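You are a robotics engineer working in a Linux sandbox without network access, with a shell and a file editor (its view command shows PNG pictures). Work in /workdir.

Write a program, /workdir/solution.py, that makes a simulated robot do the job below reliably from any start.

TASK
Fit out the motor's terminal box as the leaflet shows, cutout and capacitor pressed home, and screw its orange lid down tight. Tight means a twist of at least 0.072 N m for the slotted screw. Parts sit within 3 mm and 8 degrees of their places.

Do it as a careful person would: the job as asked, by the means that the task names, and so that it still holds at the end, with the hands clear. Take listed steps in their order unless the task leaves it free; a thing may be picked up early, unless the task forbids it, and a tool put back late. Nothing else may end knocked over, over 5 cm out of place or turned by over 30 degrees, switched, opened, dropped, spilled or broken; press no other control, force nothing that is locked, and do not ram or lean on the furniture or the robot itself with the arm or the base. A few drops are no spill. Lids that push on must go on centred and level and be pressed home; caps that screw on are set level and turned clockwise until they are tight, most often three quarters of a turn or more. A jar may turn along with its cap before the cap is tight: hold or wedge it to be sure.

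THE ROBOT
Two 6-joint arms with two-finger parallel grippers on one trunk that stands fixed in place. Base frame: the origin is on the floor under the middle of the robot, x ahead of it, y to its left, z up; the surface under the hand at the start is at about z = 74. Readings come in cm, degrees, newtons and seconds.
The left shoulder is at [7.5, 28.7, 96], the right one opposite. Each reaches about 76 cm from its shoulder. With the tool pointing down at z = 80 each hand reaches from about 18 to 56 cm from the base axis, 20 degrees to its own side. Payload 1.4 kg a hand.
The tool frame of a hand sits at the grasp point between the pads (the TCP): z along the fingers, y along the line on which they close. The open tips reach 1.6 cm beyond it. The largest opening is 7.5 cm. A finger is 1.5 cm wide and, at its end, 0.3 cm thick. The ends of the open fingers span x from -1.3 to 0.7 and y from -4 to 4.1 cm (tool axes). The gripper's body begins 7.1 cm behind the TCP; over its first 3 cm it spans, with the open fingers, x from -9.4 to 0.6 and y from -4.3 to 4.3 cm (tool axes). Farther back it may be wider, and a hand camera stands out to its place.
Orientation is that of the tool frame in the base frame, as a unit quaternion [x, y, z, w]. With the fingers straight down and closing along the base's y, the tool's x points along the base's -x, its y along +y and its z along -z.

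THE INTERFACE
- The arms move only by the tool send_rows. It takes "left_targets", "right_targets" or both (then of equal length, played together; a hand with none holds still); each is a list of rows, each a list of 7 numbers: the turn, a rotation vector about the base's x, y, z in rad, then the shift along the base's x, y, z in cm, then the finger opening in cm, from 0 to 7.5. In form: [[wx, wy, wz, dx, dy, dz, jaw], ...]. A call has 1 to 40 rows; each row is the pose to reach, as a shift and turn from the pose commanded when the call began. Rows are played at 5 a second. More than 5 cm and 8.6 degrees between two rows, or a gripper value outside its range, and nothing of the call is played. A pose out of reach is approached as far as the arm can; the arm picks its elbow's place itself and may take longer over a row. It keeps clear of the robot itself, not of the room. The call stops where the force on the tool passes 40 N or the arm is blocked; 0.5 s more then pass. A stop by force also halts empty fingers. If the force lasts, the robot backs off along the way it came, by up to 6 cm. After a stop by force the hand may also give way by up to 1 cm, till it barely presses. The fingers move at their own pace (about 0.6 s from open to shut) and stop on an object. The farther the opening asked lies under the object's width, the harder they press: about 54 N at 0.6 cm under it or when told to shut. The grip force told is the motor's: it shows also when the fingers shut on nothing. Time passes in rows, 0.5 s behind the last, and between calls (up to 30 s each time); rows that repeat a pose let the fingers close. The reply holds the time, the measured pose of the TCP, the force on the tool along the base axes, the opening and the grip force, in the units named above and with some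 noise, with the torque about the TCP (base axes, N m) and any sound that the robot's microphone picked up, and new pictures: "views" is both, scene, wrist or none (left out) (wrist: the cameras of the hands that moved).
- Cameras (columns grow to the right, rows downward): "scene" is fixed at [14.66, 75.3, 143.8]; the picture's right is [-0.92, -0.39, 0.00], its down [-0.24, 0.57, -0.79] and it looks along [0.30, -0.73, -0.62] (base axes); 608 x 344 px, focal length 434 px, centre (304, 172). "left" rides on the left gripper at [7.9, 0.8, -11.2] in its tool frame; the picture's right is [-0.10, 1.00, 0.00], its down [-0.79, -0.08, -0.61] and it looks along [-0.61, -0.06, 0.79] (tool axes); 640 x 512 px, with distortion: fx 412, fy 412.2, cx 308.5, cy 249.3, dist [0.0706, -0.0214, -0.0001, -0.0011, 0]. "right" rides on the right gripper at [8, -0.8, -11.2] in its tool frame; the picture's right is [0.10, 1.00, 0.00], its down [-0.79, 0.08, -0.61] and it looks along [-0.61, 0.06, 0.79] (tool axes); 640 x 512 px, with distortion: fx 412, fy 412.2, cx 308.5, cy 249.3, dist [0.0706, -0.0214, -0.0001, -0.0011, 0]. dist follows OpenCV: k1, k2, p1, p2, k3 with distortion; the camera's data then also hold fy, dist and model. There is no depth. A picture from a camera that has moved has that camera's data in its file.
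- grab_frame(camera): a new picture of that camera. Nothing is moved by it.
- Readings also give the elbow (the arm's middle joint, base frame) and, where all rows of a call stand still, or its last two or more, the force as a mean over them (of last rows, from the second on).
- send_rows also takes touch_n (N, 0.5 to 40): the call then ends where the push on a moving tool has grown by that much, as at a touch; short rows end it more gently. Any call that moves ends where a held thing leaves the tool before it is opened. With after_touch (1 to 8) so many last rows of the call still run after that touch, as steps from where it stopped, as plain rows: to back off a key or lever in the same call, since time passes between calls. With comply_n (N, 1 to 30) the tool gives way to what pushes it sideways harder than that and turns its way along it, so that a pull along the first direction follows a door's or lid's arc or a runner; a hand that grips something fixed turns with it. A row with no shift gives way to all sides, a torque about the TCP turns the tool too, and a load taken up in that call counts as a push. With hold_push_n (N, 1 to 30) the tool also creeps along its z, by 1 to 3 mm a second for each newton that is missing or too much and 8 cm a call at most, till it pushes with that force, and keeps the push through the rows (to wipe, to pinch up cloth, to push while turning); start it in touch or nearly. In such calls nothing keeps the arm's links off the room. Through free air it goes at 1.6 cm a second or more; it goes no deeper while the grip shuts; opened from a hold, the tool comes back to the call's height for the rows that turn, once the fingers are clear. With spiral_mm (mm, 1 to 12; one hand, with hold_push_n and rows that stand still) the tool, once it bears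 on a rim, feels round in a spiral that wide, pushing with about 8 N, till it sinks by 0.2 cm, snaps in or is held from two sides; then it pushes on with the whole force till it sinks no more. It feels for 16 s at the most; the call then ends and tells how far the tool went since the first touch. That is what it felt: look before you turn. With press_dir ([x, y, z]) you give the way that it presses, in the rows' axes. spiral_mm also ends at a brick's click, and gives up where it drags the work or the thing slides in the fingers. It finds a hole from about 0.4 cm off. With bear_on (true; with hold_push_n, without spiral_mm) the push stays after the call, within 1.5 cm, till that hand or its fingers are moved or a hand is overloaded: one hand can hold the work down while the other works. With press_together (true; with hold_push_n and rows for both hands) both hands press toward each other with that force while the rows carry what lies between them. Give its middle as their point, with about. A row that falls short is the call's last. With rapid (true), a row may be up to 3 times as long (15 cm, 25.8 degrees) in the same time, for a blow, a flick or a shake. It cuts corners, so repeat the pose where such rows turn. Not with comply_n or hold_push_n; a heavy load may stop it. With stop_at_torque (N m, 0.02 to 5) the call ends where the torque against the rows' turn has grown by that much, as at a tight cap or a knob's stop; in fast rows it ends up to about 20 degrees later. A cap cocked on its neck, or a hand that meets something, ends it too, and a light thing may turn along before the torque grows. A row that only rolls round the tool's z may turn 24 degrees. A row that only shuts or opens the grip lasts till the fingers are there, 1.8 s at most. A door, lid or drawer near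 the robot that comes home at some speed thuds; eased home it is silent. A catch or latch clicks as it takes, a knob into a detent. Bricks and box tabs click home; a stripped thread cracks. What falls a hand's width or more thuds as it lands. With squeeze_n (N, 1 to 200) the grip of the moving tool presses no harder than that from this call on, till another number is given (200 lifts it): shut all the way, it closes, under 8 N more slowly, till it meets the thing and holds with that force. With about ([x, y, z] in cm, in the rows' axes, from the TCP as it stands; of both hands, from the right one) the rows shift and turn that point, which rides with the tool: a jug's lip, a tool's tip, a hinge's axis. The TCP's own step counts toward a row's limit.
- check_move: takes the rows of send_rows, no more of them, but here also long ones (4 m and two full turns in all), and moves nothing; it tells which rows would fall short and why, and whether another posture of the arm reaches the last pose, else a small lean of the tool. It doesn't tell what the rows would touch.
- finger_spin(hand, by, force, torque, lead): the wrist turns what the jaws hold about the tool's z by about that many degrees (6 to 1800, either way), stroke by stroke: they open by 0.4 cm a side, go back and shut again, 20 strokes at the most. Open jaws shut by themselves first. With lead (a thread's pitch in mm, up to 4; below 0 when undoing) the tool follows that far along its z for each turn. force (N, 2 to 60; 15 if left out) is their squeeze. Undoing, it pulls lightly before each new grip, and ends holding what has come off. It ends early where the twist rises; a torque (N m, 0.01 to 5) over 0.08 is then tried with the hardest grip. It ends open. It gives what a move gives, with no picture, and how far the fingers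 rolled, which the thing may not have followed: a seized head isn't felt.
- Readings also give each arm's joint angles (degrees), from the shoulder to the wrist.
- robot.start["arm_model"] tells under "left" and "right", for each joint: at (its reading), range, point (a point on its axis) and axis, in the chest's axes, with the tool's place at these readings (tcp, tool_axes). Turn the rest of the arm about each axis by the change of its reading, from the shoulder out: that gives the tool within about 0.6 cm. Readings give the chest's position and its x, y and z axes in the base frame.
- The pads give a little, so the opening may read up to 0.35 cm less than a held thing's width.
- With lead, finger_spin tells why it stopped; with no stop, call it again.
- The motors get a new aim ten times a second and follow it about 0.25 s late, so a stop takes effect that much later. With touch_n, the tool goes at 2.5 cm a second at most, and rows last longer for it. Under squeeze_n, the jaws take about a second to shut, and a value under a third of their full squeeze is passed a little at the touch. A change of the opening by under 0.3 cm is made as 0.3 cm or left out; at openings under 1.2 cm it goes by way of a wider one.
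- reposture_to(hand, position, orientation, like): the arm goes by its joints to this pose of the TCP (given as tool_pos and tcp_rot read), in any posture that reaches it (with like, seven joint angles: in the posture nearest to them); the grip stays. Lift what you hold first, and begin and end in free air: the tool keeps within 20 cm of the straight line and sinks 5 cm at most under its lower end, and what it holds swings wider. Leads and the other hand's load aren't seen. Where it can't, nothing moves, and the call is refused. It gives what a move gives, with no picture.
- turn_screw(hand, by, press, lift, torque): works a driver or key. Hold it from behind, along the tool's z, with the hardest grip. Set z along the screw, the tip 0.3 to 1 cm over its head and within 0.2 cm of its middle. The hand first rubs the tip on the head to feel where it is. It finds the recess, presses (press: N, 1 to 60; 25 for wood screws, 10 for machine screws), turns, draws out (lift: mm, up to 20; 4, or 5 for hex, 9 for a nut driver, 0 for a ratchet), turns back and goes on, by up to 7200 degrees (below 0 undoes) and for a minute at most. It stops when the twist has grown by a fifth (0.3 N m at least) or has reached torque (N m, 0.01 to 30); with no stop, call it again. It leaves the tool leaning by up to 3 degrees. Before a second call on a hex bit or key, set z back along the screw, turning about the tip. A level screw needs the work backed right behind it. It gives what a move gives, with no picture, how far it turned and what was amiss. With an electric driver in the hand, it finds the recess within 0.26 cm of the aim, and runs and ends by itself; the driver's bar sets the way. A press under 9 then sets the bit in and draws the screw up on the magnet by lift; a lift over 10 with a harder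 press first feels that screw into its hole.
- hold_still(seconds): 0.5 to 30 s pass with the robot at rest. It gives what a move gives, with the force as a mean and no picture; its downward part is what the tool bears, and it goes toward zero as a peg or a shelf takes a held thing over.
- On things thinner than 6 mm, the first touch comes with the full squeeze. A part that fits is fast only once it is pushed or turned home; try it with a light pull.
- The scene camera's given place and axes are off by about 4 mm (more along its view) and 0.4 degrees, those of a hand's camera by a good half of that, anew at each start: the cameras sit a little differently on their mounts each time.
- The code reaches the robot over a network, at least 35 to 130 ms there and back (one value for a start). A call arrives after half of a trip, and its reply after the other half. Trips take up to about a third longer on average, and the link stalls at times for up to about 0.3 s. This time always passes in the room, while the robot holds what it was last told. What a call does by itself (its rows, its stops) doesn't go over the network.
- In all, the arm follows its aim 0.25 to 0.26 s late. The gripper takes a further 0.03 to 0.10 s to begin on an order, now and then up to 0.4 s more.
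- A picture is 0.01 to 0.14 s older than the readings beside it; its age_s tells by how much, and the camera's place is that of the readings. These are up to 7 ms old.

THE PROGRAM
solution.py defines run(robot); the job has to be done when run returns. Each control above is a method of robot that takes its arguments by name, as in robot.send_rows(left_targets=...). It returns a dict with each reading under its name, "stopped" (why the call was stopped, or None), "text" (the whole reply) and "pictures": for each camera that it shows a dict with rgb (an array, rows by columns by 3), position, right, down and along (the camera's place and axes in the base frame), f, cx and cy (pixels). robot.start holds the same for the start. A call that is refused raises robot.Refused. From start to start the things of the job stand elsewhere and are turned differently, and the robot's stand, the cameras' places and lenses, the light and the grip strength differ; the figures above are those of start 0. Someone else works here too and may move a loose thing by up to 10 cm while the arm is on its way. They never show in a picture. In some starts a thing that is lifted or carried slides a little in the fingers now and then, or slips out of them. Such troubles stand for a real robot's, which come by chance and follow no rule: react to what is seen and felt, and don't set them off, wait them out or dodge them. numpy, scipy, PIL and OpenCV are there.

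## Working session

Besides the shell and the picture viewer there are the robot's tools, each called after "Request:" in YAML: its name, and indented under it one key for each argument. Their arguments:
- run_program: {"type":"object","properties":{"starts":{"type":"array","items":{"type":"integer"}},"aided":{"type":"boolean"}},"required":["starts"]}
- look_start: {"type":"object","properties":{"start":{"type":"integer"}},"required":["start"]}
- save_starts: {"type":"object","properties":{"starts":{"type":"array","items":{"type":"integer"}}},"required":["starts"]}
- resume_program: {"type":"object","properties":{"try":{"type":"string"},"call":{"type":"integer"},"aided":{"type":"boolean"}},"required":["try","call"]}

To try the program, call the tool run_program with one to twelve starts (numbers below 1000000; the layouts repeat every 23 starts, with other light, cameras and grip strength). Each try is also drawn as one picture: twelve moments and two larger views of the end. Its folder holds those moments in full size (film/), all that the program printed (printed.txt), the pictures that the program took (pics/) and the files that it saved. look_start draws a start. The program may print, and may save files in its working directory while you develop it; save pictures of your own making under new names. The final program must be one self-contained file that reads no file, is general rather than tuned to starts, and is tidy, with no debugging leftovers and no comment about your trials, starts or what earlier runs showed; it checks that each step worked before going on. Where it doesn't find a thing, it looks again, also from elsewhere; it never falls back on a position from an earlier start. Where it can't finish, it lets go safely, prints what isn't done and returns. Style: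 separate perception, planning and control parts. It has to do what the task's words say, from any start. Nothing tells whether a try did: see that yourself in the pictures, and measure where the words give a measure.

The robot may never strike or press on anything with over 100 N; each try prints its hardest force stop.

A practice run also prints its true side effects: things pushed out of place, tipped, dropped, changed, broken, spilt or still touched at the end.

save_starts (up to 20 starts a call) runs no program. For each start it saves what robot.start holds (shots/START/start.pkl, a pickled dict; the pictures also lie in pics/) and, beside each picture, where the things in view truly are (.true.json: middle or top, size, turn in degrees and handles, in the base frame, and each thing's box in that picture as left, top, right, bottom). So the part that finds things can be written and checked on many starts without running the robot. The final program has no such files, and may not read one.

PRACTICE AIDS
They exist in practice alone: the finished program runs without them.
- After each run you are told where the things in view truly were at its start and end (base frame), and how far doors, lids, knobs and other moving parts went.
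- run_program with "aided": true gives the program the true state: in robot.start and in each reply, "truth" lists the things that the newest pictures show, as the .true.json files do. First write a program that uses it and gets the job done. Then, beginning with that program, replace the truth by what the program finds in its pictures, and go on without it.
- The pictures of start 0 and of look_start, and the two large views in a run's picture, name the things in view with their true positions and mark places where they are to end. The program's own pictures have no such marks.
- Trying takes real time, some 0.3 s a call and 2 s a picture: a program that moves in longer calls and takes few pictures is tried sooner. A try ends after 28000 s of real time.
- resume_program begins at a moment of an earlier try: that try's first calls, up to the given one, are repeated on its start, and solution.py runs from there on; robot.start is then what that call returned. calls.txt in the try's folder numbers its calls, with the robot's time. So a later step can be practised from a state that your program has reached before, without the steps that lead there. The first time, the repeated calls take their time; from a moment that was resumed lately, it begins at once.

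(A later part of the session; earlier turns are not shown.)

```bash
cd /workdir && cat src/50_control.py src/60_job.py
```

```text
# ======================================================================================
# Control of one arm. Poses and postures are true ones: the readings corrected by the calibration.
# ======================================================================================

PLAY, STRAIGHTEST_ELBOW, MOST_GIVE = np.radians([1.1, 28.0, 10.0])
HARDEST_PRESS, EMPTY = 30, 0.25


class Trouble(Exception):
    """A step went wrong in a way that looking again and starting over may mend."""


class Stopped(Trouble):
    """The robot ended a call early."""


class Missing(Trouble):
    """A part was not found, or something else is wrong that starting over will not mend."""


class Hand:
    def __init__(self, robot, name):
        self.robot, self.name = robot, name
        self.told, self.arm, self.mount, self.wood = Arm(name), Arm(name), CAMERA_MOUNT[name], None
        self.snapped, self.anchored = False, True
        self.take(robot.start)
        self.command, self.lead = self.read.copy(), np.zeros(6)
        self.jaw = float(np.clip(self.opening, 0, FULL_OPENING))

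    def take(self, reply):
        """Fuses the rounded joint angles and the rounded tool pose of a reply."""
        name, side = self.name, 1 if self.name == "left" else -1
        angles = np.radians(reply[name + "_joint angles"])[[0, 1, 3, 4, 5, 6]]
        joints = (angles - (0, 0, 0, 0, np.pi / 2, 0)) * (-side, 1, 1, 1, side, side)
        tool = frame(Rotation.from_quat(reply[name + "_tcp_rot"]).as_matrix(), reply[name + "_tool_pos"])
        model = self.told.forward(joints)
        miss = np.r_[log_rot(tool[:3, :3] @ model[:3, :3].T), tool[:3, 3] - model[:3, 3], np.zeros(6)]
        scale = np.r_[[1e-3] * 3, [7e-3] * 3, [6e-4] * 6]
        rows = np.vstack([self.told.jacobian(joints), np.eye(6)]) / scale[:, None]
        self.read = joints + np.linalg.lstsq(rows, miss / scale, rcond=None)[0]
        self.opening, self.force = reply[name + "_opening"], np.array(reply[name + "_force"])
        self.reply = reply

    @property
    def posture(self):
        return self.read + self.arm.error(self.read)

    @property
    def pose(self):
        return self.arm.forward(self.posture)

    def play(self, commands, jaws, **options):
        """Plays one row for each command (joint angles as they are read)."""
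        origin, tools = self.told.forward(self.command), self.told.forward(np.array(commands))
        rows = np.c_[log_rot(tools[:, :3, :3] @ origin[:3, :3].T), tools[:, :3, 3] - origin[:3, 3], jaws]
        try:
            self.take(self.robot.send_rows(**{self.name + "_targets": rows.tolist()}, **options))
        except self.robot.Refused as refusal:
            raise Stopped(f"a move was refused ({refusal})") from refusal
        self.command, self.jaw = commands[-1], jaws[-1]
        self.snapped |= "snap" in self.reply["text"] or "click" in self.reply["text"]
        if self.reply["stopped"] or "out of reach" in self.reply["text"]:
            reason = self.reply["stopped"] or f"a pose was out of the {self.name} arm's reach"
            self.anchor()
            raise Stopped(reason)

    def anchor(self):
        """Commands the pose that is read. Rows count from the commanded pose, which a stop leaves unknown."""
        self.command, self.lead, self.anchored = self.read.copy(), np.zeros(6), False
        tool = self.told.forward(self.command)
        pose = {"position": tool[:3, 3].tolist(), "orientation": Rotation.from_matrix(tool[:3, :3]).as_quat().tolist()}
        with contextlib.suppress(self.robot.Refused):
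            self.take(self.robot.reposture_to(hand=self.name, like=list(self.reply[self.name + "_joint angles"]), **pose))
            self.anchored = not self.reply["stopped"]

    def send(self, commands, pace=1.0, **options):
        """Goes through commands, split into rows of a length that the robot takes. The elbow is kept bent, as a
        stretched arm neither keeps its course nor reads forces well."""
        rows, last = [], self.command
        for command in commands:
            command = command + max(STRAIGHTEST_ELBOW - command[2], 0) * np.array([0, -0.5, 1, -0.5, 0, 0])
            probe = self.told.forward(last + (command - last) * np.linspace(0, 1, 9)[:, None])
            length = np.linalg.norm(np.diff(probe[:, :3, 3], axis=0), axis=1).max() * 8 / 3.5
            turn = max(angle_between(probe[:-1], probe[1:]).max() * 8 / 8.0, np.degrees(np.abs(command - last).max()) / 9.0)
            count = int(max(length, turn) / pace) + 1
            rows += [last + (command - last) * k / count for k in range(1, count + 1)]
            last = command
        for first in range(0, len(rows), 20):
            self.play(rows[first : first + 20], [self.jaw] * len(rows[first : first + 20]), **options)

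    def rest(self, rows=2):
        self.send([self.command] * rows)

    def follow(self, postures, pace=1.0, **options):
        self.send([q - self.arm.error(q - self.arm.offsets) + self.lead for q in postures], pace, **options)

    def reach(self, pose, pace=0.5, **options):
        """Goes straight to a pose."""
        here = self.pose
        turn, way = log_rot(pose[:3, :3] @ here[:3, :3].T), pose[:3, 3] - here[:3, 3]
        count = int(max(np.linalg.norm(way) / 3.0, np.degrees(np.linalg.norm(turn)) / 6.0) / pace) + 1
        shares = np.arange(1, count + 1) / count
        poses = np.array([frame(exp_rot(s * turn) @ here[:3, :3], here[:3, 3] + s * way) for s in shares])
        self.follow(self.arm.solve(poses), **options)

    def settle(self, pose, tolerance=(0.08, 0.08, 0.2), tries=4, point=(0, 0, TIP_Z)):
        """Goes to a pose in free air and corrects the command till the arm has come to rest close to it."""
        goal = self.arm.solve(pose)
        for _ in range(tries):
            self.reach(pose)
            miss = (apply(pose, [point]) - apply(self.pose, [point]))[0]
            if np.all(np.abs(miss) < tolerance) and angle_between(pose, self.pose) < 1.0:
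                return True
            self.lead = np.clip(self.lead + 0.7 * (goal - self.posture), -0.08, 0.08)
        return False

    def dip(self, pose, high, low):
        """Rises to one height over a pose and comes straight down to another. Every joint comes in from the same
        side each time, so that friction and play shift the landing by the same amount."""
        line = self.arm.solve(np.array([shift(z=z) @ pose for z in np.linspace(high, low, int((high - low) / 0.25) + 2)]))
        way = (line[0] - line[-1]) / (high - low)
        aside = np.where(way > 0, 1, -1) * np.maximum(PLAY - 0.7 * np.abs(way), 0) * (1, 0.3, 0, 0, 1, 1)
        self.lead = np.zeros(6)
        self.follow([line[0], line[0] + aside, line[0] + aside, line[0] + 0.3 * aside, line[0], *line, line[-1]])

    def land(self, pose, high, low, tries=6):
        """Dips over a pose till the readings say that the tool is right above it; returns the pose commanded."""
        command = pose
        for count in range(tries):
            self.dip(command, high, low)
            miss = twist(inverse(self.pose) @ shift(z=low) @ pose)
            if np.linalg.norm(miss * (6, 6, 6, 1, 1, 0.4)) < 0.05 + 0.015 * count:
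                break
            command = command @ from_twist(miss / (1 + 0.3 * count))
        return command

    def bear(self, pose, point, newtons, rows=2):
        """Pushes straight down at a point: each joint is commanded on by as much as it gives under that load.
        Returns False if it has to push less hard, as the robot would take the arm for blocked."""
        posture = self.arm.solve(pose)
        give = self.arm.give(posture, point, newtons)
        excess = max(np.abs(give).max() / MOST_GIVE, 1.0)
        self.follow([posture + give / excess] * rows, 0.5)
        return excess == 1.0

    def press(self, pose, point):
        """Pushes down harder and harder till something snaps: as far as it can by the joints' give, and from there
        on by letting the robot creep."""
        bearing = True
        for newtons in (*range(4, HARDEST_PRESS, 3), *[HARDEST_PRESS] * 5):
            if self.snapped:
                break
            if bearing:
                bearing = self.bear(pose, point, newtons) and newtons < 24
            else:
                self.play([self.command] * 8, [self.jaw] * 8, hold_push_n=newtons, press_dir=[0, 0, -1])
                self.anchored = False
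        if not self.anchored:
            self.anchor()

    def ease(self):
        """Takes back whatever the arm presses with."""
        self.lead = np.zeros(6)
        self.follow([self.posture], 0.5)

    def set_jaw(self, opening, squeeze=200):
        self.jaw = float(np.clip(opening, 0, FULL_OPENING))
        self.send([self.command], squeeze_n=squeeze)

    def look(self):
        view = View(self.robot.grab_frame(camera=self.name)["pictures"][self.name])
        view.read = self.told.solve(view.pose @ inverse(CAMERA_MOUNT[self.name]))
        view.hand, view.opening = self.name, self.opening
        return self.place(view)

    def place(self, view):
        """Gives one of this hand's views the camera pose that the present calibration implies."""
        view.tool = self.arm.forward(view.read + self.arm.error(view.read))
        view.pose, view.wood = view.tool @ self.mount, self.wood
        view.blind = view.paint(finger_shape(view.opening, np.vstack([FINGER, FINGER_ROOT[1:]])), view.tool, 3)
        view.blind[BODY_ROW:] = True
        return view


# ======================================================================================
# The job.
# ======================================================================================

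PARKED = {"left": np.radians([50, -25, 105, 70, 0, 0]), "right": np.radians([-50, -25, 105, 70, 0, 0])}
ABOVE_ALL = TABLE_Z + 22
TIGHT_TORQUE, STROKE_PRESS = 0.12, 0.25


class Workcell:
    """The two arms and all that is known about the bench; moves the arms through free air and looks."""

    def __init__(self, robot):
        self.robot, self.rng = robot, np.random.default_rng(0)
        self.hands = {name: Hand(robot, name) for name in HANDS}
        self.usable, self.out = list(self.hands.values()), list(self.hands.values())
        self.box, self.clutter, self.scene = None, None, None
        self.loose, self.placed, self.views, self.sightings = [], [], [], {}
        self.load, self.lost, self.impostors, self.lid_slip, self.astray = None, [], [], 0.0, False

    def space(self, hand, without=None, planned=True):
        """The room for a hand, with the other arm parked or, if not planned ahead, where it is."""
        other = next(h for h in self.hands.values() if h is not hand)
        things = arm_obstacles(other.arm, PARKED[other.name] if planned else other.posture, FULL_OPENING)
        if self.box is not None:
            things += motor_obstacles(self.box, self.clutter.slack / 2 if self.clutter else 0)
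        if self.clutter is None:
            return Space(hand.arm, things, ABOVE_ALL)
        things += [o for part, seat in self.placed for o in part_obstacles(part, self.box @ seat)]
        things += [o for thing in self.loose if thing is not without for o in part_obstacles(thing.part, thing.pose)]
        return Space(hand.arm, things + [self.clutter])

    def drive(self, hand, posture, jaw=None):
        """Moves straight away from what is near, sets the jaws, and goes on to come straight down to a posture."""
        if not hand.anchored:
            hand.anchor()
        jaw, space = hand.jaw if jaw is None else jaw, self.space(hand, planned=False)
        carried = [carried_balls(self.load.part, self.load.grip)] if self.load and self.load.hand is hand else []
        now, then = (np.vstack([hand_balls(hand.name, opening), *carried]) for opening in (hand.opening, max(jaw, 0) or hand.opening))
        out, back = way_out(space, hand.posture, now, np.vstack([now, then])), way_out(space, posture, then, then)
        path = plan_path(space, out[-1], back[-1], then, self.rng)
        if path is None:
            raise Trouble(f"no free path for the {hand.name} arm")
        hand.lead = np.zeros(6)
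        if len(out) > 1:
            hand.follow([*out[1:], out[-1]])
        if abs(jaw - hand.jaw) > 0.1:
            hand.set_jaw(jaw)
        hand.follow([*path, *back[::-1], posture, posture])

    def park(self, hand):
        if hand in self.out:
            self.drive(hand, PARKED[hand.name])
            self.out.remove(hand)

    def travel(self, hand, posture, jaw=None):
        """Moves a hand to a posture, with the other one out of the way."""
        for other in [h for h in self.out if h is not hand]:
            self.park(other)
        self.out = [hand]
        self.drive(hand, posture, jaw)

    def visit(self, hand, postures):
        """Takes a picture from each of the postures that can be reached."""
        views = []
        for posture in tour(postures, hand.posture):
            try:
                self.travel(hand, posture, FULL_OPENING)
            except Trouble:
                continue
            views.append(hand.look())
        return views

    def view_box(self, hand, count):
        space, middle = self.space(hand), self.box[:3, 3] - Z
        for distances in ((21, 32), (30, 45)):
            postures, cost = viewpoints(space, middle, distances, self.rng, 55, keep=1500)
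            if len(postures) > 10:
                break
        used = [view.read for view, fit in self.sightings.items() if fit and view.hand == hand.name]
        self.views += self.visit(hand, spread_out(postures, cost, count, used))

    def calibrate(self):
        """Fits both arms' models and the box's pose to all pictures so far."""
        for hand in self.hands.values():
            own = [view for view in self.views if view.hand == hand.name]
            if len(own) > 2:
                hand.mount = find_mount(own[-12:])
        for view in self.views:
            if view not in self.sightings:
                fit = sight_box(self.hands[view.hand].place(view))
                self.sightings[view] = fit and Fit(inverse(view.pose) @ fit.pose, fit.information)
        seen = {view: fit for view, fit in self.sightings.items() if fit}
        if not seen:
            raise Trouble("the terminal box is not where it was seen")
        poses = np.array([view.pose @ fit.pose for view, fit in seen.items()])
        apart = np.linalg.norm(poses[:, None, :3, 3] - poses[:, :3, 3], axis=2) + angle_between(poses[:, None], poses) / 3
        middle = int(apart.sum(1).argmin())
        seen = dict(item for item, near in zip(seen.items(), apart[middle] < 12) if near)
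        self.box = frame(rz(heading(poses[middle, :3, 0])), (*poses[middle, :2, 3], RIM_Z))
        rows = [(view.hand, view.read, self.hands[view.hand].mount @ fit.pose, fit) for view, fit in seen.items()]
        arms, self.box, misses = calibrate(rows, self.box)
        for hand in self.hands.values():
            hand.arm = arms[hand.name]
            hand.wood = wood_colour([view for view in self.views if view.hand == hand.name], self.box)
        for view in self.views:
            self.hands[view.hand].place(view)
        good = [row[0] for row, miss in zip(rows, misses) if miss < 6]
        self.usable = [hand for hand in self.hands.values() if good.count(hand.name) > 1]
        return misses

    def find_box(self):
        """Looks for the box with the scene camera and, if that doesn't show it, with the hands' cameras."""
        self.scene = View(self.robot.grab_frame(camera="scene")["pictures"]["scene"])
        score, pose = max((search_box(v) for v in (self.scene, View(self.robot.start["pictures"]["scene"]))), key=first)
        for bearing in (0, -35, 35, -70, 70):
            for hand in self.hands.values():
                if score > 0.45:
                    self.box = pose
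                    return
                self.views += self.visit(hand, [np.radians([bearing, -15, 85, 70, 0, 0])])
                score, pose = search_box(self.views[-1])
        raise Trouble("the terminal box was not found")

    def follow_box(self, seen):
        """Takes over a sighting of the box that differs by more than the calibration's errors: it was pushed."""
        self.astray = False
        if abs(wrap(heading(seen[:3, 0]) - heading(self.box[:3, 0]))) > 1.5 or np.linalg.norm((seen - self.box)[:2, 3]) > 1.1:
            self.box = frame(rz(heading(seen[:3, 0])), (*seen[:2, 3], RIM_Z))

    def bench_points(self, spacing=4.0, radius=44.0):
        steps = np.arange(-radius, radius + 1, spacing)
        points = np.array([(x, y, 0) for x in steps for y in steps if np.hypot(x, y) < radius])
        points += (*self.box[:2, 3], TABLE_Z)
        reach = np.min([np.linalg.norm(points[:, :2] - base[:2], axis=1) for base in ARM_BASE.values()], 0)
        return points[(reach < 78) & (points[:, 0] > -15)]

    def lenses(self):
        return {view.hand: view for view in self.views if view.opening > FULL_OPENING - 0.5}

    def survey(self):
        for hand in self.hands.values():
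            self.park(hand)
        self.find_box()
        for hand in self.hands.values():
            self.view_box(hand, 5)
        self.calibrate()
        spaces = [self.space(hand) for hand in self.usable]
        sweep = plan_sweep(spaces, self.lenses(), self.views, self.bench_points(), self.box, self.rng)
        for hand in sorted(self.usable, key=lambda h: h not in self.out):
            self.views += self.visit(hand, sweep[hand.name])
        self.calibrate()

    def map_bench(self, wanted):
        self.clutter, self.loose = Clutter(self.box), []
        self.take_stock(self.study(self.views), wanted, [])

    def study(self, views):
        """Enters pictures into the map, and returns the groups of spots that they show."""
        spots = []
        for view in views:
            self.clutter.carve(view)
            spots += find_spots(view, self.box)
        self.clutter.rebuild()
        return group_spots([spot for spot in spots if self.clutter.on_top(spot.place)])

    def take_stock(self, groups, wanted, known, least=0.0):
        """Adds the wanted parts that are found among the groups of spots, other than known things."""
        known = known + [thing for thing in self.impostors if thing.part in wanted]
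        found = assign([g for g in groups if not any(thing.shows_as(g[0]) for thing in known)], wanted, self.box)
        found = [thing for thing in found if thing.score > least]
        for thing in found:
            self.clutter.explained[thing] = self.clutter.footprint(thing.part.shape, thing.pose)
        self.clutter.rebuild()
        self.loose += found
        return found

    def look_at(self, place, distance, earlier=(), along=None, steepest=50.0, show=None):
        """A picture of a place from a side unlike those of earlier ones. If possible it is taken along a level
        direction, either way, and shows some given points past the fingers."""

        def judge(lens, cameras):
            sights = unit(place - cameras[:, :3, 3])
            cost = sum(3 * np.exp(-8 * np.sum((sights - unit(place - view.pose[:3, 3])) ** 2, 1)) for view in earlier)
            if along is not None:
                cost -= 8 * np.minimum(np.abs(sights @ along), 0.9 * np.sin(np.radians(steepest)))
            if show is not None:
                cost += 8 * np.mean(~lens.sees(lens.lens(apply(inverse(cameras), show)), 10), 1)
            return cost

        for distances in ((distance, 1.3 * distance), (1.3 * distance, 2 * distance), (2 * distance, 2 * distance + 20)):
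            options = []
            for hand in self.usable:
                own = functools.partial(judge, self.lenses()[hand.name])
                postures, cost = viewpoints(self.space(hand), place, distances, self.rng, steepest, own)
                cost += 0.01 * np.linalg.norm((postures - hand.posture) * JOINT_REACH, axis=1) + 0.4 * (hand not in self.out)
                options += [(cost[k], hand, postures[k]) for k in np.argsort(cost)[:2]]
            for _, hand, posture in sorted(options, key=first):
                seen = self.visit(hand, [posture])
                if seen:
                    return seen[0]
        raise Trouble(f"no view of {np.round(place[:2])} can be had")

    def touching(self, thing):
        """The other loose parts that lie against one."""
        body, others = apply(thing.pose, thing.part.shape.points), [t for t in self.loose if t is not thing]
        return [t for t in others if min(o.distance(body).min() for o in part_obstacles(t.part, t.pose)) < 0.7]

    def inspect(self, thing):
        """Looks at a loose part from close by till it is clear how it lies; returns whether it is still there."""
        part, views, spots, seen = thing.part, [], [], None
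        if thing.on_box():
            return True
        for _ in range(4):
            along = thing.pose[:3, 1] if part is CAPACITOR else None
            views.append(self.look_at(thing.pose[:3, 3], max(17, 3.2 * part.radius), views, along))
            spots += [g[0] for g in self.study([mask_out(views[-1], self.touching(thing))]) if thing.shows_as(g[0])]
            seen = spots and recognise(sorted(spots, key=lambda spot: -spot.clearness), part, self.box)
            end_on = seen and part is SCREW and seen.rest > 0 and len(spots) < 2
            if seen and not end_on and seen.score > 0.6 and seen.lead > (0.1 if part is CAPACITOR else 0.03):
                break
            if not seen and len(views) > 1:
                break
        if not seen or seen.score < 0.55:
            self.impostors += [thing] if seen else []
            self.lose(thing)
            return False
        thing.rest, thing.pose = seen.rest, seen.pose
        return True

    def lose(self, thing):
        self.loose.remove(thing)
        self.lost.append(thing.pose[:3, 3])
        self.clutter.explained.pop(thing, None)
        self.clutter.rebuild()

    def untangle(self, views, part):
        """Looks for a part that lies against another loose one, which may have been moved there."""
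        kinds = [kind for kind in PARTS if kind is not part and any(thing.part is kind for thing in self.loose)]
        self.take_stock(self.study(views), kinds, self.loose, 0.6)
        groups = self.study([mask_out(view, self.loose) for view in views])
        return self.take_stock(groups, [part], [thing for thing in self.loose if thing.part is part])

    def search(self, part):
        """Looks for a part around the place where something was lost, and then all over the bench."""
        views = []
        while self.lost:
            place = np.array([*self.lost.pop()[:2], TABLE_Z])
            for _ in range(3):
                with contextlib.suppress(Trouble):
                    views.append(self.look_at(place, 28, views))
                if self.take_stock(self.study(views), [part], self.loose):
                    return
            if self.untangle(views, part):
                return
        sweep = plan_sweep([self.space(h) for h in self.usable], self.lenses(), views, self.bench_points(), self.box, self.rng)
        for hand in sorted(self.usable, key=lambda h: h not in self.out):
            views += self.visit(hand, sweep[hand.name])
        if not self.take_stock(self.study(views), [part], self.loose):
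            self.untangle(views, part)

    def locate(self, part):
        """A loose part of this kind that has just been seen from close by."""
        for searches in range(5):
            self.impostors = self.impostors if searches % 4 else []
            if searches:
                self.search(part)
            for thing in sorted((t for t in self.loose if t.part is part), key=lambda t: -t.score):
                if self.inspect(thing):
                    return thing
        raise Missing(f"no {part.name} was found")
```

```bash
cd /workdir && cat src/37_bench.py
```

```text
# ======================================================================================
# Perception: the bench's wood, what stands on it, and which part lies where.
# ======================================================================================

TALLEST, PERCHED = 27, TABLE_Z + 0.85
LEAFLET_WIDTH, LEAFLET_SLOPE = 42, 1.9


def hues(image):
    """How warm, how green and how bright each pixel is. The cameras flatten a bright red, which is made up for."""
    red, green, blue = np.moveaxis(image, -1, 0)
    total = red + blue + 4
    greenness = (2 * green - red - blue) / total - 0.06 * ramp(red, 150, 240)
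    return np.stack([(red - blue) / total, greenness, (red + green + blue) / 3 + 1], -1)


def wood_colour(views, box):
    """The bench's warmth and greenness in these pictures, taken from a ring around the motor."""
    ring = np.vstack([circle(*box[:2, 3], TABLE_Z, radius, 90)[:, :3] for radius in (11, 15, 19)])
    seen = [hues(view.lookup(view.image, view.project(ring[in_sight(view, view.pose, ring, box)]))) for view in views]
    return np.median(np.vstack(seen), 0)[:2]


def ramp(values, low, high):
    return np.clip((values - low) / (high - low), 0, 1).astype(np.float32)


def convex_outline(mask, share):
    """The convex hull of those pieces of a mask that have at least this share of the largest one's size."""
    _, labels, stats, _ = cv2.connectedComponentsWithStats(mask.astype(np.uint8))
    sizes = stats[:, cv2.CC_STAT_AREA] * (np.arange(len(stats)) > 0)
    hull = np.zeros(mask.shape, np.uint8)
    if sizes.max() > 0:
        fill_hull(hull, np.argwhere((sizes >= share * sizes.max())[labels])[:, ::-1])
    return hull > 0


class Tones:
    """A picture against the wood around each pixel: its warmth, its light, and maps of grey, brass, orange and
    wood. Orange may be paled by glare."""

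    def __init__(self, view):
        warm, green, light = np.moveaxis(hues(view.image), -1, 0)
        warm = warm / view.wood[0]
        alike = (np.abs(green - view.wood[1]) < 0.04) & (warm > 0.55) & (warm < 1.25) & ~view.blind
        typical = alike & (np.abs(warm - 1) < 0.12)
        level = np.median(light[typical]) if typical.sum() > 500 else np.median(light)
        weight = grown(alike & (light < 2.2 * level) & (light > 0.3 * level), -2).astype(np.float32)

        def blurred(image):
            small = cv2.resize(image.astype(np.float32), None, fx=0.125, fy=0.125, interpolation=cv2.INTER_AREA)
            return cv2.resize(cv2.GaussianBlur(small, (0, 0), 2.5), image.shape[::-1])

        share = blurred(weight) + 0.01
        self.warm = (warm * share / (blurred(weight * warm) + 0.01)).astype(np.float32)
        self.light = (light * share / (blurred(weight * light) + 0.01 * level)).astype(np.float32)
        seam = 2 * int(0.08 * view.focal[0] / max(view.pose[2, 3] - TABLE_Z, 10) + 0.6) + 1
        seamless = cv2.morphologyEx(self.light, cv2.MORPH_CLOSE, np.ones((seam, seam)))
        self.grey = np.maximum(ramp(self.warm, 0.9, 0.5) * ramp(self.warm, -1.6, -1.0), ramp(seamless, 0.47, 0.27))
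        self.brass = ramp(self.warm, 1.1, 1.35) * ramp(self.light, 0.35, 0.6)
        glare = ramp(view.image[..., 0], 235, 250) * ramp(warm, 0.35, 0.55) * (~alike | (self.light > 1.15))
        self.orange = np.maximum(redness(view), 0.8 * glare)
        wood = alike & (np.abs(self.warm - 1) < 0.22) & (self.light > 0.4) & (self.light < 1.6)
        self.wood = cv2.medianBlur(wood.astype(np.uint8), 5) > 0
        self.beyond = ~grown(convex_outline(self.wood, 0.15), -2)


@functools.lru_cache(maxsize=6)
def tones(view):
    return Tones(view)


class Clutter:
    """A map of the bench: where bare wood was seen, and how high unknown things may stand everywhere else."""

    def __init__(self, box, radius=62):
        self.steps = np.stack(np.meshgrid(*[np.arange(-radius, radius + 1)] * 2, 0, indexing="ij"), -1)[:, :, 0]
        self.pose, self.extent = shift(*box[:2, 3], TABLE_Z), np.array([radius, radius, TALLEST])
        self.cells = apply(self.pose, self.steps)
        self.free = np.zeros((TALLEST, *self.cells.shape[:2]), bool)
        self.bare, self.leaflet, self.slack = self.free[0].copy(), None, 0.0
        self.explained = {MOTOR: self.footprint(MOTOR, box, 3), PLATFORM: self.footprint(PLATFORM, np.eye(4), 1)}

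    @property
    def known(self):
        """The places of the things that are known by themselves, and therefore left off the map."""
        return np.any(list(self.explained.values()), 0)

    def carve(self, view):
        """Marks the places as free beyond which the picture shows wood."""
        inner = cv2.distanceTransform(np.pad(tones(view).wood, 1).astype(np.uint8), cv2.DIST_L2, 3)[1:-1, 1:-1]
        for level, free in enumerate(self.free):
            wanted = ~free & ~self.bare
            local = apply(inverse(view.pose), self.cells[wanted] + level * Z)
            pixels, depth = view.lens(local), local[:, 2]
            room = view.lookup(inner, pixels) * view.inside(pixels) * depth / view.focal[0]
            free[wanted] = (room > 0.25 + 0.012 * depth) & (depth > 3) & (depth < 75)
            self.bare = self.free[0].copy()

    def footprint(self, shape, pose, margin=2):
        mask = np.zeros(self.bare.shape, np.uint8)
        fill_hull(mask, (apply(pose, shape.points) - self.cells[0, 0])[:, 1::-1])
        return grown(mask, margin)

    def find_leaflet(self):
        """The pose of the leaflet's straight foot, which has bare wood before it and none behind; or None."""
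        empty = (grown(grown(self.bare, 1), -1) | self.known | ~self.top).astype(np.float32)
        kernel = np.repeat(np.r_[[0.5] * 2, [-1.0] * 6][:, None], LEAFLET_WIDTH - 3, 1) / (LEAFLET_WIDTH - 3)
        middle, options = len(empty) // 2, [(0.5, None)]
        for turn in rz(heading(self.pose[:2, 3]) + np.arange(-60, 60, 1.5)):
            turned = ndimage.map_coordinates(empty, np.moveaxis(self.steps @ turn.T + middle, -1, 0)[:2], order=1, cval=1)
            score = cv2.filter2D(turned, -1, kernel, anchor=(kernel.shape[1] // 2, 2))
            _, merit, _, (aside, back) = cv2.minMaxLoc(score[middle + 8 : middle + 40, middle - 30 : middle + 30])
            options.append((merit, self.pose @ frame(turn) @ shift(back + 8, aside - 30)))
        return max(options, key=first)[1]

    def past_leaflet(self, places):
        """How far places are behind the leaflet's foot, and how far beyond its ends."""
        back, aside, _ = np.moveaxis(apply(inverse(self.leaflet), places), -1, 0)
        return back, np.abs(aside) - LEAFLET_WIDTH / 2

    def rebuild(self):
        """Works out the bench's outline and the distances to the clutter. A thin shaft may have been carved
        away, so whatever is not low counts up to where a long stretch was seen to be free."""
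        self.top = convex_outline(grown(grown(self.bare, -1), 1), 1.0)
        stretches = np.array([self.free[level : level + 8].all(0) for level in range(TALLEST - 8)])
        low, high = (np.where(free.any(0), free.argmax(0), TALLEST) for free in (self.free, stretches))
        height = np.where(grown(self.top, -1) & ~self.known, np.where(low > 5, high, low), 0)
        tall = grown(grown(height > 13, -1), 2)
        height = np.where(tall, TALLEST, np.where(height > 1, np.clip(np.where(height > 13, low, height) - 2, 2, 11), 0))
        self.leaflet = self.find_leaflet() if self.leaflet is None else self.leaflet
        if self.leaflet is not None:
            back, beside = self.past_leaflet(self.cells)
            card = np.clip(LEAFLET_SLOPE * (back + 1.5), 2, TALLEST)
            height = np.where((back > -2) & (beside < 3), np.minimum(height, card), height)
            height = np.where((back > 0) & (back < 20) & (beside < 0), card, height)
        self.field = ndimage.distance_transform_edt(np.arange(TALLEST + 12) >= height[..., None]).astype(np.float32)

    def distance(self, points):
        return ndimage.map_coordinates(self.field, (points - self.cells[0, 0]).T, order=1, mode="nearest") + self.slack

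    def cell(self, places):
        return tuple(np.clip(np.round(places - self.cells[0, 0])[..., :2], 0, len(self.bare) - 1).astype(int).T)

    def on_top(self, place):
        """Whether a place is on the open part of the bench."""
        back, beside = (0, 0) if self.leaflet is None else self.past_leaflet(place[None])
        return grown(self.top, 2)[self.cell(place)] and not (back > 1 and beside < 2)

    def inland(self, places):
        """How far places are from the bench's edge."""
        return ndimage.distance_transform_edt(self.top)[self.cell(places)]

    def bare_around(self, places, radius):
        return grown(grown(grown(self.bare, 1), -1) | (self.known & self.top), -radius)[self.cell(places)]


class Spot:
    """A patch in one picture that might be a part: its place on the bench and its area in square cm."""

    def __init__(self, view, place, area, clearness):
        self.view, self.place, self.area, self.clearness = view, place, area, clearness


def off_bench(view, box):
    """The pixels that show the hand, the motor or what is beyond the bench."""
    ahead = apply(inverse(view.pose), [box[:3, 3] - 7 * Z])[0, 2] > 0
    return view.blind | tones(view).beyond | (view.paint(MOTOR, box, 4) & ahead)


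def find_spots(view, box):
    """The grey or orange patches of a picture that have wood around them."""
    tone, hidden, spots = tones(view), off_bench(view, box), []
    for region, level, areas in ((tone.grey, 0.6, (0.25, 30)), (tone.orange, 1.5, (35, 260))):
        count, labels, stats, centres = cv2.connectedComponentsWithStats(((region > 0.5) & ~hidden).astype(np.uint8))
        places = view.on_level(centres, TABLE_Z + level)
        distances = np.linalg.norm(places - view.pose[:3, 3], axis=1)
        depths = np.maximum(apply(inverse(view.pose), places)[:, 2], 1)
        area = stats[:, cv2.CC_STAT_AREA] * depths**3 / distances / view.focal.prod()
        for label in np.flatnonzero((area > areas[0]) & (area < areas[1]) & (distances < 65)):
            width = int(0.5 * view.focal[0] / distances[label]) + 1
            patch = np.pad(labels == label, 2 * width)
            ring = grown(patch, 2 * width) & ~grown(patch, width)
            seen = np.pad(~hidden, 2 * width)[ring]
            wood = np.pad(tone.wood & ~hidden, 2 * width)[ring]
            if label and seen.mean() > 0.3 and wood.sum() > 0.5 * seen.sum():
                spots.append(Spot(view, places[label], area[label], wood.mean() * wood.sum() / seen.sum() * 30 / (15 + distances[label])))
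    return spots


def group_spots(spots):
    """Lists of the spots that show one and the same thing, the clearest first."""
    groups = []
    for spot in sorted(spots, key=lambda s: -s.clearness):
        apart = [np.linalg.norm((g[0].place - spot.place)[:2]) - 0.45 * np.sqrt(g[0].area) for g in groups]
        apart = [a + 9 * ((g[0].area > 32) != (spot.area > 32)) for a, g in zip(apart, groups)]
        if apart and min(apart) < 1.1:
            groups[int(np.argmin(apart))].append(spot)
        else:
            groups.append([spot])
    return groups


def marks_score(view, part, pose):
    """How well the picture's colours agree with the part's white, black and brass faces, from -1 to 1."""
    if not part.marks:
        return 1.0 if part is LID else 0.6
    points, normals, colours = (np.array(column) for column in zip(*part.marks))
    eye = (inverse(pose) @ view.pose)[:3, 3]
    facing = np.sum(unit(eye - points) * normals, 1)
    pixels = view.project(points, pose)
    weight = np.clip(2.5 * facing - 0.8, 0, 1) * view.sees(pixels) * ~part.shape.hides(points, eye, 0.06)
    around = pixels[:, None] + np.vstack([np.zeros(2), CORNERS]) * 0.1 * view.focal[0] / np.linalg.norm(eye)
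    light = ramp(sample(tones(view).light, around).max(1), 0.75, 1.15)
    warm = ramp(sample(tones(view).warm, around).max(1), 0.45, 0.8)
    brass = sample(tones(view).brass, around).max(1)
    shades = {"white": light * (1 - warm), "black": (1 - light) * (1 - brass), "brass": np.maximum(brass, light * warm)}
    agree = np.select([colours == name for name in shades], list(shades.values()))
    return np.sum(weight * (2 * agree - 1)) / (weight.sum() + 0.5)


def part_region(view, part):
    if part is LID:
        return tones(view).orange
    return np.maximum(tones(view).grey, tones(view).brass) if part is CUTOUT else tones(view).grey


def rough_matches(view, part, poses, reach, hidden):
    """A score for each pose of a resting part, and the pose moved by up to reach cm to where it matches best."""
    vote = np.where(hidden, 0, 2 * part_region(view, part) - 1).astype(np.float32)
    pixels = int(reach * view.focal[0] / np.linalg.norm(poses[0][:3, 3] - view.pose[:3, 3])) + 1
    matches = [cover_score(view, part.shape, pose, vote, pixels) for pose in poses]
    return np.array([score + 0.25 * marks_score(view, part, pose) for score, pose in matches]), [m[1] for m in matches]


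def refine_resting(view, part, pose, hidden):
    """The exact fit of a resting part from a rough pose."""
    prior = turned_belief(pose[:3, :3], (0.5, 0.5, 15), (1, 1, 0.2))
    fit = fit_shape(view, part.shape, pose, prior, (6, 4, 3), part_region(view, part), hidden)
    return fit_shape(view, part.shape, fit.pose, prior, (3, 2, 2), None, hidden, pose)


class Thing:
    """A part as it lies on the bench; the lead is that of its score over any other way to lie."""

    def __init__(self, part, rest, pose, score=1.0, lead=1.0):
        self.part, self.rest, self.score, self.lead = part, rest, score, lead
        self.pose = part.resting(rest, pose[:3, 3], heading((pose @ inverse(part.rests[rest]))[:3, 0]))

    def on_box(self):
        return self.pose[2, 3] > RIM_Z - BOX_HEIGHT

    def shows_as(self, spot):
        near = np.linalg.norm((spot.place - self.pose[:3, 3])[:2]) < 1.6 + self.part.radius / 3
        return near and self.part.areas[0] < spot.area < self.part.areas[1]


def wood_around(view, part, pose, hidden):
    """The share of bare wood in a ring around a part's outline."""
    scale = view.focal[0] / np.linalg.norm(pose[:3, 3] - view.pose[:3, 3])
    ring = view.paint(part.shape, pose, int(0.8 * scale)) & ~view.paint(part.shape, pose, int(0.35 * scale)) & ~hidden
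    return tones(view).wood[ring].sum() / (ring.sum() + 1.0)


def recognise(spots, part, box):
    """The part's best match to some spots of one thing, judged by all of them and fitted to the first."""
    ways = [(rest, yaw) for rest in range(len(part.rests)) for yaw in range(0, part.yaw_range(rest), 12)]
    scores, matches = np.array([-0.04 * (rest > 0) for rest, _ in ways]), []
    for spot in spots:
        place = spot.view.on_level(spot.view.project([spot.place]), part.rests[0][2, 3])[0]
        hidden = off_bench(spot.view, box)
        poses = [part.resting(rest, place, yaw) for rest, yaw in ways]
        score, moved = rough_matches(spot.view, part, poses, 0.3 + part.radius / 3, hidden)
        scores += spot.clearness * score / sum(s.clearness for s in spots)
        matches.append((moved, hidden))
    best = int(scores.argmax())
    rest, yaw = ways[best]
    rivals = [s for s, (r, y) in zip(scores, ways) if r != rest or abs(wrap(y - yaw, part.yaw_range(r))) > 40]
    pose = refine_resting(spots[0].view, part, matches[0][0][best], matches[0][1]).pose
    alone = ramp(wood_around(spots[0].view, part, pose, matches[0][1]), 0.1, 0.5)
    return Thing(part, rest, pose, alone * scores[best], scores[best] - max(rivals))


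def assign(groups, wanted, box):
    """The things that these groups of spots most likely are, as many of the wanted parts as can be found."""
    groups = [group for group in groups if group[0].clearness > 0.17]
    merit, things = np.zeros((len(groups), len(wanted))), {}
    for row, group in enumerate(groups):
        support = min(1.0, 2 * sum(spot.clearness for spot in group)) ** 0.5
        for part in set(wanted):
            if part.areas[0] < group[0].area < part.areas[1]:
                things[row, part] = recognise(group[:4], part, box)
                merit[row, [w is part for w in wanted]] = max(support * things[row, part].score - 0.45, 0)
    return [things[row, wanted[k]] for row, k in zip(*linear_sum_assignment(-merit)) if merit[row, k] > 0]


def stands_out(view, part, pose):
    """How much a part's outline sets off its colour from the surroundings, and how sharp it is; each up to 1."""
    inner, outer = view.paint(part.shape, pose), view.paint(part.shape, pose, 5)
    inside, ring = (part_region(view, part)[mask & ~view.blind] for mask in (inner, outer & ~inner))
    pixels, normals = pixels_and_normals(view, silhouette(view, part.shape, pose), pose)
    sharp = ramp(find_edges(view.image, pixels, normals, 1.5)[1], 4, 30)[view.sees(pixels)]
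    return inside.sum() / (len(inside) + 9) - ring.sum() / (len(ring) + 1), sharp.sum() / (len(sharp) + 4)


def refit_resting(view, part, pose, prior, reach):
    """The best of several fits of a part near a pose on the bench, by its edges or by its colour; None if none
    matches. Bare metal may show only one of the two."""
    shifted = best_shift(view, part.shape, pose, reach)
    shifted[:3, 3] = view.on_level(view.project(shifted[None, :3, 3]), pose[2, 3])[0]
    covering = rough_matches(view, part, [pose], reach, view.blind)[1][0]
    fits = [fit_shape(view, part.shape, start, prior, (5, 3, 2, 2), anchor=pose) for start in (pose, shifted, covering)]
    if part is SCREW:
        fits.append(fit_shape(view, part.shape, covering, prior, (4, 3, 2), part_region(view, part), anchor=pose))
    scores = [fit.share / 2 + sum(stands_out(view, part, fit.pose)) - 0.2 if part is SCREW else fit.share for fit in fits]
    return fits[int(np.argmax(scores))].pose if max(scores) > 0.55 else None


def find_again(view, thing):
    """The exact pose of a thing in a close picture that should show it; None if it is not there."""
    prior = turned_belief(thing.pose[:3, :3], (0.5, 0.5, 8), (0.6, 0.6, 0.4))
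    seen = refit_resting(view, thing.part, thing.pose, prior, 1.4)
    if seen is None or angle_between(seen, thing.pose) > 15:
        return None
    return frame(Thing(thing.part, thing.rest, seen).pose[:3, :3], seen[:3, 3])


def mask_out(view, things):
    """Makes a picture blind to those of the things that it shows, lest they merge with what lies against them."""
    for thing in things:
        place = apply(inverse(view.pose), thing.pose[None, :3, 3])
        if 0 < place[0, 2] < 50 and view.sees(view.lens(place))[0]:
            pose = find_again(view, thing)
            view.blind = view.blind if pose is None else view.blind | view.paint(thing.part.shape, pose, 2)
    return view


def find_at_fingertips(view, thing):
    """The pose of a thing on the bench in a picture taken with the fingertips resting on that. Where it doesn't
    stand out, it is taken to be on the line of sight to where it was last seen."""
    level = lowest_point(view.tool, view.opening)
    height = thing.part.rests[thing.rest][2, 3] + (level - 0.055 - TABLE_Z if level < PERCHED else 0.1)
    start = frame(thing.pose[:3, :3], view.on_level(view.project(thing.pose[None, :3, 3]), height)[0])
    seen = refit_resting(view, thing.part, start, turned_belief(start[:3, :3], (0.3, 0.3, 4), (0.4, 0.4, 0.005)), 1.2)
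    return start if seen is None else seen


@functools.lru_cache(maxsize=2)
def bare_metal(view):
    return np.minimum(tones(view).grey, 1 - redness(view))


def fit_screw(view, shape, start, prior, reaches, **options):
    """The fit of a screw or of its head, whose share also counts how much of the head shows bare metal."""
    fit = fit_shape(view, shape, start, prior, reaches, **options)
    head = view.paint(HEAD, fit.pose) & ~view.blind
    fit.share = (fit.share + min(bare_metal(view)[head].sum() / (0.7 * head.sum() + 1), 1)) / 2
    return fit


def find_seated(view, part, pose, screens):
    """The pose of a part that should be at a pose, if the picture shows it there or close by; else None."""
    fitter = fit_screw if part is SCREW else fit_shape
    starts = [pose, best_shift(view, part.shape, pose, 0.8, screens)]
    fits = [fitter(view, part.shape, s, belief(4, 0.3), (5, 3, 2, 2), anchor=pose, screens=screens) for s in starts]
    fit = max(fits, key=lambda f: f.share)
    return fit.pose if fit.share > 0.55 else None


def walls_in_view(view, box):
    """The long wall and the end wall that a picture shows well. At a glancing angle their edges merge."""
    eye = (inverse(box) @ view.pose)[:3, 3]
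    return np.sign(eye[:2]) * (np.abs(eye[:2]) - (BOX_X, BOX_Y) > 0.3 * eye[2])


def track_box(view, shape, known, prior, screens, wide):
    """The fit of the open or closed box near a known pose. Long edges can hold a fit that is off along them, so
    it is also tried from beside; a poor one, or a wide search, from farther off and turned."""

    def best_from(starts):
        return max((fit_shape(view, shape, s, prior, (7, 5, 3, 2, 2), screens=screens) for s in starts), key=lambda f: f.share)

    fit = best_from([known, best_shift(view, shape, known, 1.2, screens)])
    if fit.share < 0.88:
        beside = best_from(fit.pose @ shift(*step * way) for step in (-0.7, -0.35, 0.35, 0.7) for way in (X, Y))
        fit = beside if beside.share > fit.share + 0.03 else fit
    if fit.share < (0.8 if wide else 0.7):
        turns, reach = (np.arange(-30, 31, 3), 11) if wide else (np.arange(-7.5, 8, 2.5), 2)
        pushed = best_from(best_shift(view, shape, known @ frame(rz(turn)), reach, screens) for turn in turns)
        fit = pushed if pushed.share > max(fit.share + 0.12, 0.66) and pushed.count > 60 else fit
    return fit


def lid_on_box(view, box):
    """The lid's pose in the box's frame, from a picture that shows a wall under it; None if it shows none."""
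    starts = [best_shift(view, LID.shape, box @ frame(tilt), 1.2) for tilt in (np.eye(3), rx(3), rx(-3), ry(3), ry(-3))]
    lid = max((fit_shape(view, LID.shape, s, belief(3, 0.7), (8, 5, 3, 2, 2)) for s in starts), key=lambda f: f.share)
    under, screens = frame(box[:3, :3], lid.pose[:3, 3]), [(LID.shape, lid.pose)]
    starts = [under, best_shift(view, WALLS, under, 0.8, screens)]
    fits = [fit_shape(view, WALLS, s, belief(0.6, (0.15, 0.4, 0.3)), (5, 3, 2, 2), anchor=under, screens=screens) for s in starts]
    walls = max(fits, key=lambda f: f.share)
    clear = min(lid.share, walls.share) > 0.78 and walls.information[4, 4] > 0.03**-2
    return inverse(walls.pose) @ lid.pose if clear else None


def head_height(view, hole, screens):
    """How high a screw's head stands over its hole; None if the picture shows none."""
    prior = belief(0.3, (0.05, 0.05, 0.2))
    fits = [fit_screw(view, HEAD, hole @ shift(z=z), prior, (4, 3, 2, 2), screens=screens) for z in (0.0, 0.2, 0.4, 0.6)]
    fit = max(fits, key=lambda f: f.share)
    return (inverse(hole) @ fit.pose)[2, 3] if fit.share > 0.7 else None


def fit_held_screw(view, grip, along_sight, screens):
    """A screw is too small for its distance or its lean to be measured: it is only moved across the line of sight."""
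    prior = turned_belief(along_sight.T @ grip[:3, :3], (0.5, 0.03, 0.5), (0.15, 0.04, 0.01))
    starts = [view.tool @ shift(*along_sight @ (x, 0, 0)) @ grip for x in (0, -0.25, 0.25, -0.5, 0.5, -0.75, 0.75)]
    starts += [fit_shape(view, SCREW.shape, s, prior, (5, 3, 2), bare_metal(view), screens=screens).pose for s in starts[:3]]
    fits = [fit_screw(view, SCREW.shape, start, prior, (3, 2, 2), screens=screens) for start in starts]
    most, known = max(fit.count for fit in fits) + 1, starts[0][:3, 3]
    return max(fits, key=lambda fit: fit.share + 0.4 * fit.count / most - 0.4 * np.linalg.norm(fit.pose[:3, 3] - known))


def fit_held(view, part, grip, screens=()):
    """The fit of a part in the fingers. Where it no longer matches the known grip, it has slid or turned. Its size
    in the picture tells how far away it is."""
    along_sight = ry(heading((grip - inverse(view.tool) @ view.pose)[[2, 0], 3]))
    if part is SCREW:
        return fit_held_screw(view, grip, along_sight, screens)
    prior = turned_belief(along_sight.T @ grip[:3, :3], 0.5, (0.15, 0.04, 0.15))
    fits = [fit_shape(view, part.shape, view.tool @ grip, prior, (4, 3, 2, 2), screens=screens)]
    if fits[0].share < 0.8:
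        prior = turned_belief(along_sight.T @ grip[:3, :3], (1.5, 8, 1.5), (0.3, 0.04, 0.3))
        slides = [along_sight @ (x, 0, z) for x in (-0.4, 0, 0.4) for z in ((0, 0.4, 0.8) if part is LID else (0,))]
        slides += [-drop * view.tool[2, :3] * (1, 0, 1) for drop in (0.5, 1.0, 1.5, 2.0) if drop < part.radius / 2]
        turned = [frame(ry(turn)) @ shift(z=-1) @ grip for turn in ((-30, -15, 15, 30) if part is LID else (-15, 15))]
        for start in [shift(*slide) @ grip for slide in slides] + [shift(z=1) @ t for t in turned]:
            fits.append(fit_shape(view, part.shape, view.tool @ start, prior, (10, 7, 4, 3, 2, 2), screens=screens))
    return max(fits, key=lambda fit: fit.share + 0.1 * (fit is fits[0]))
```

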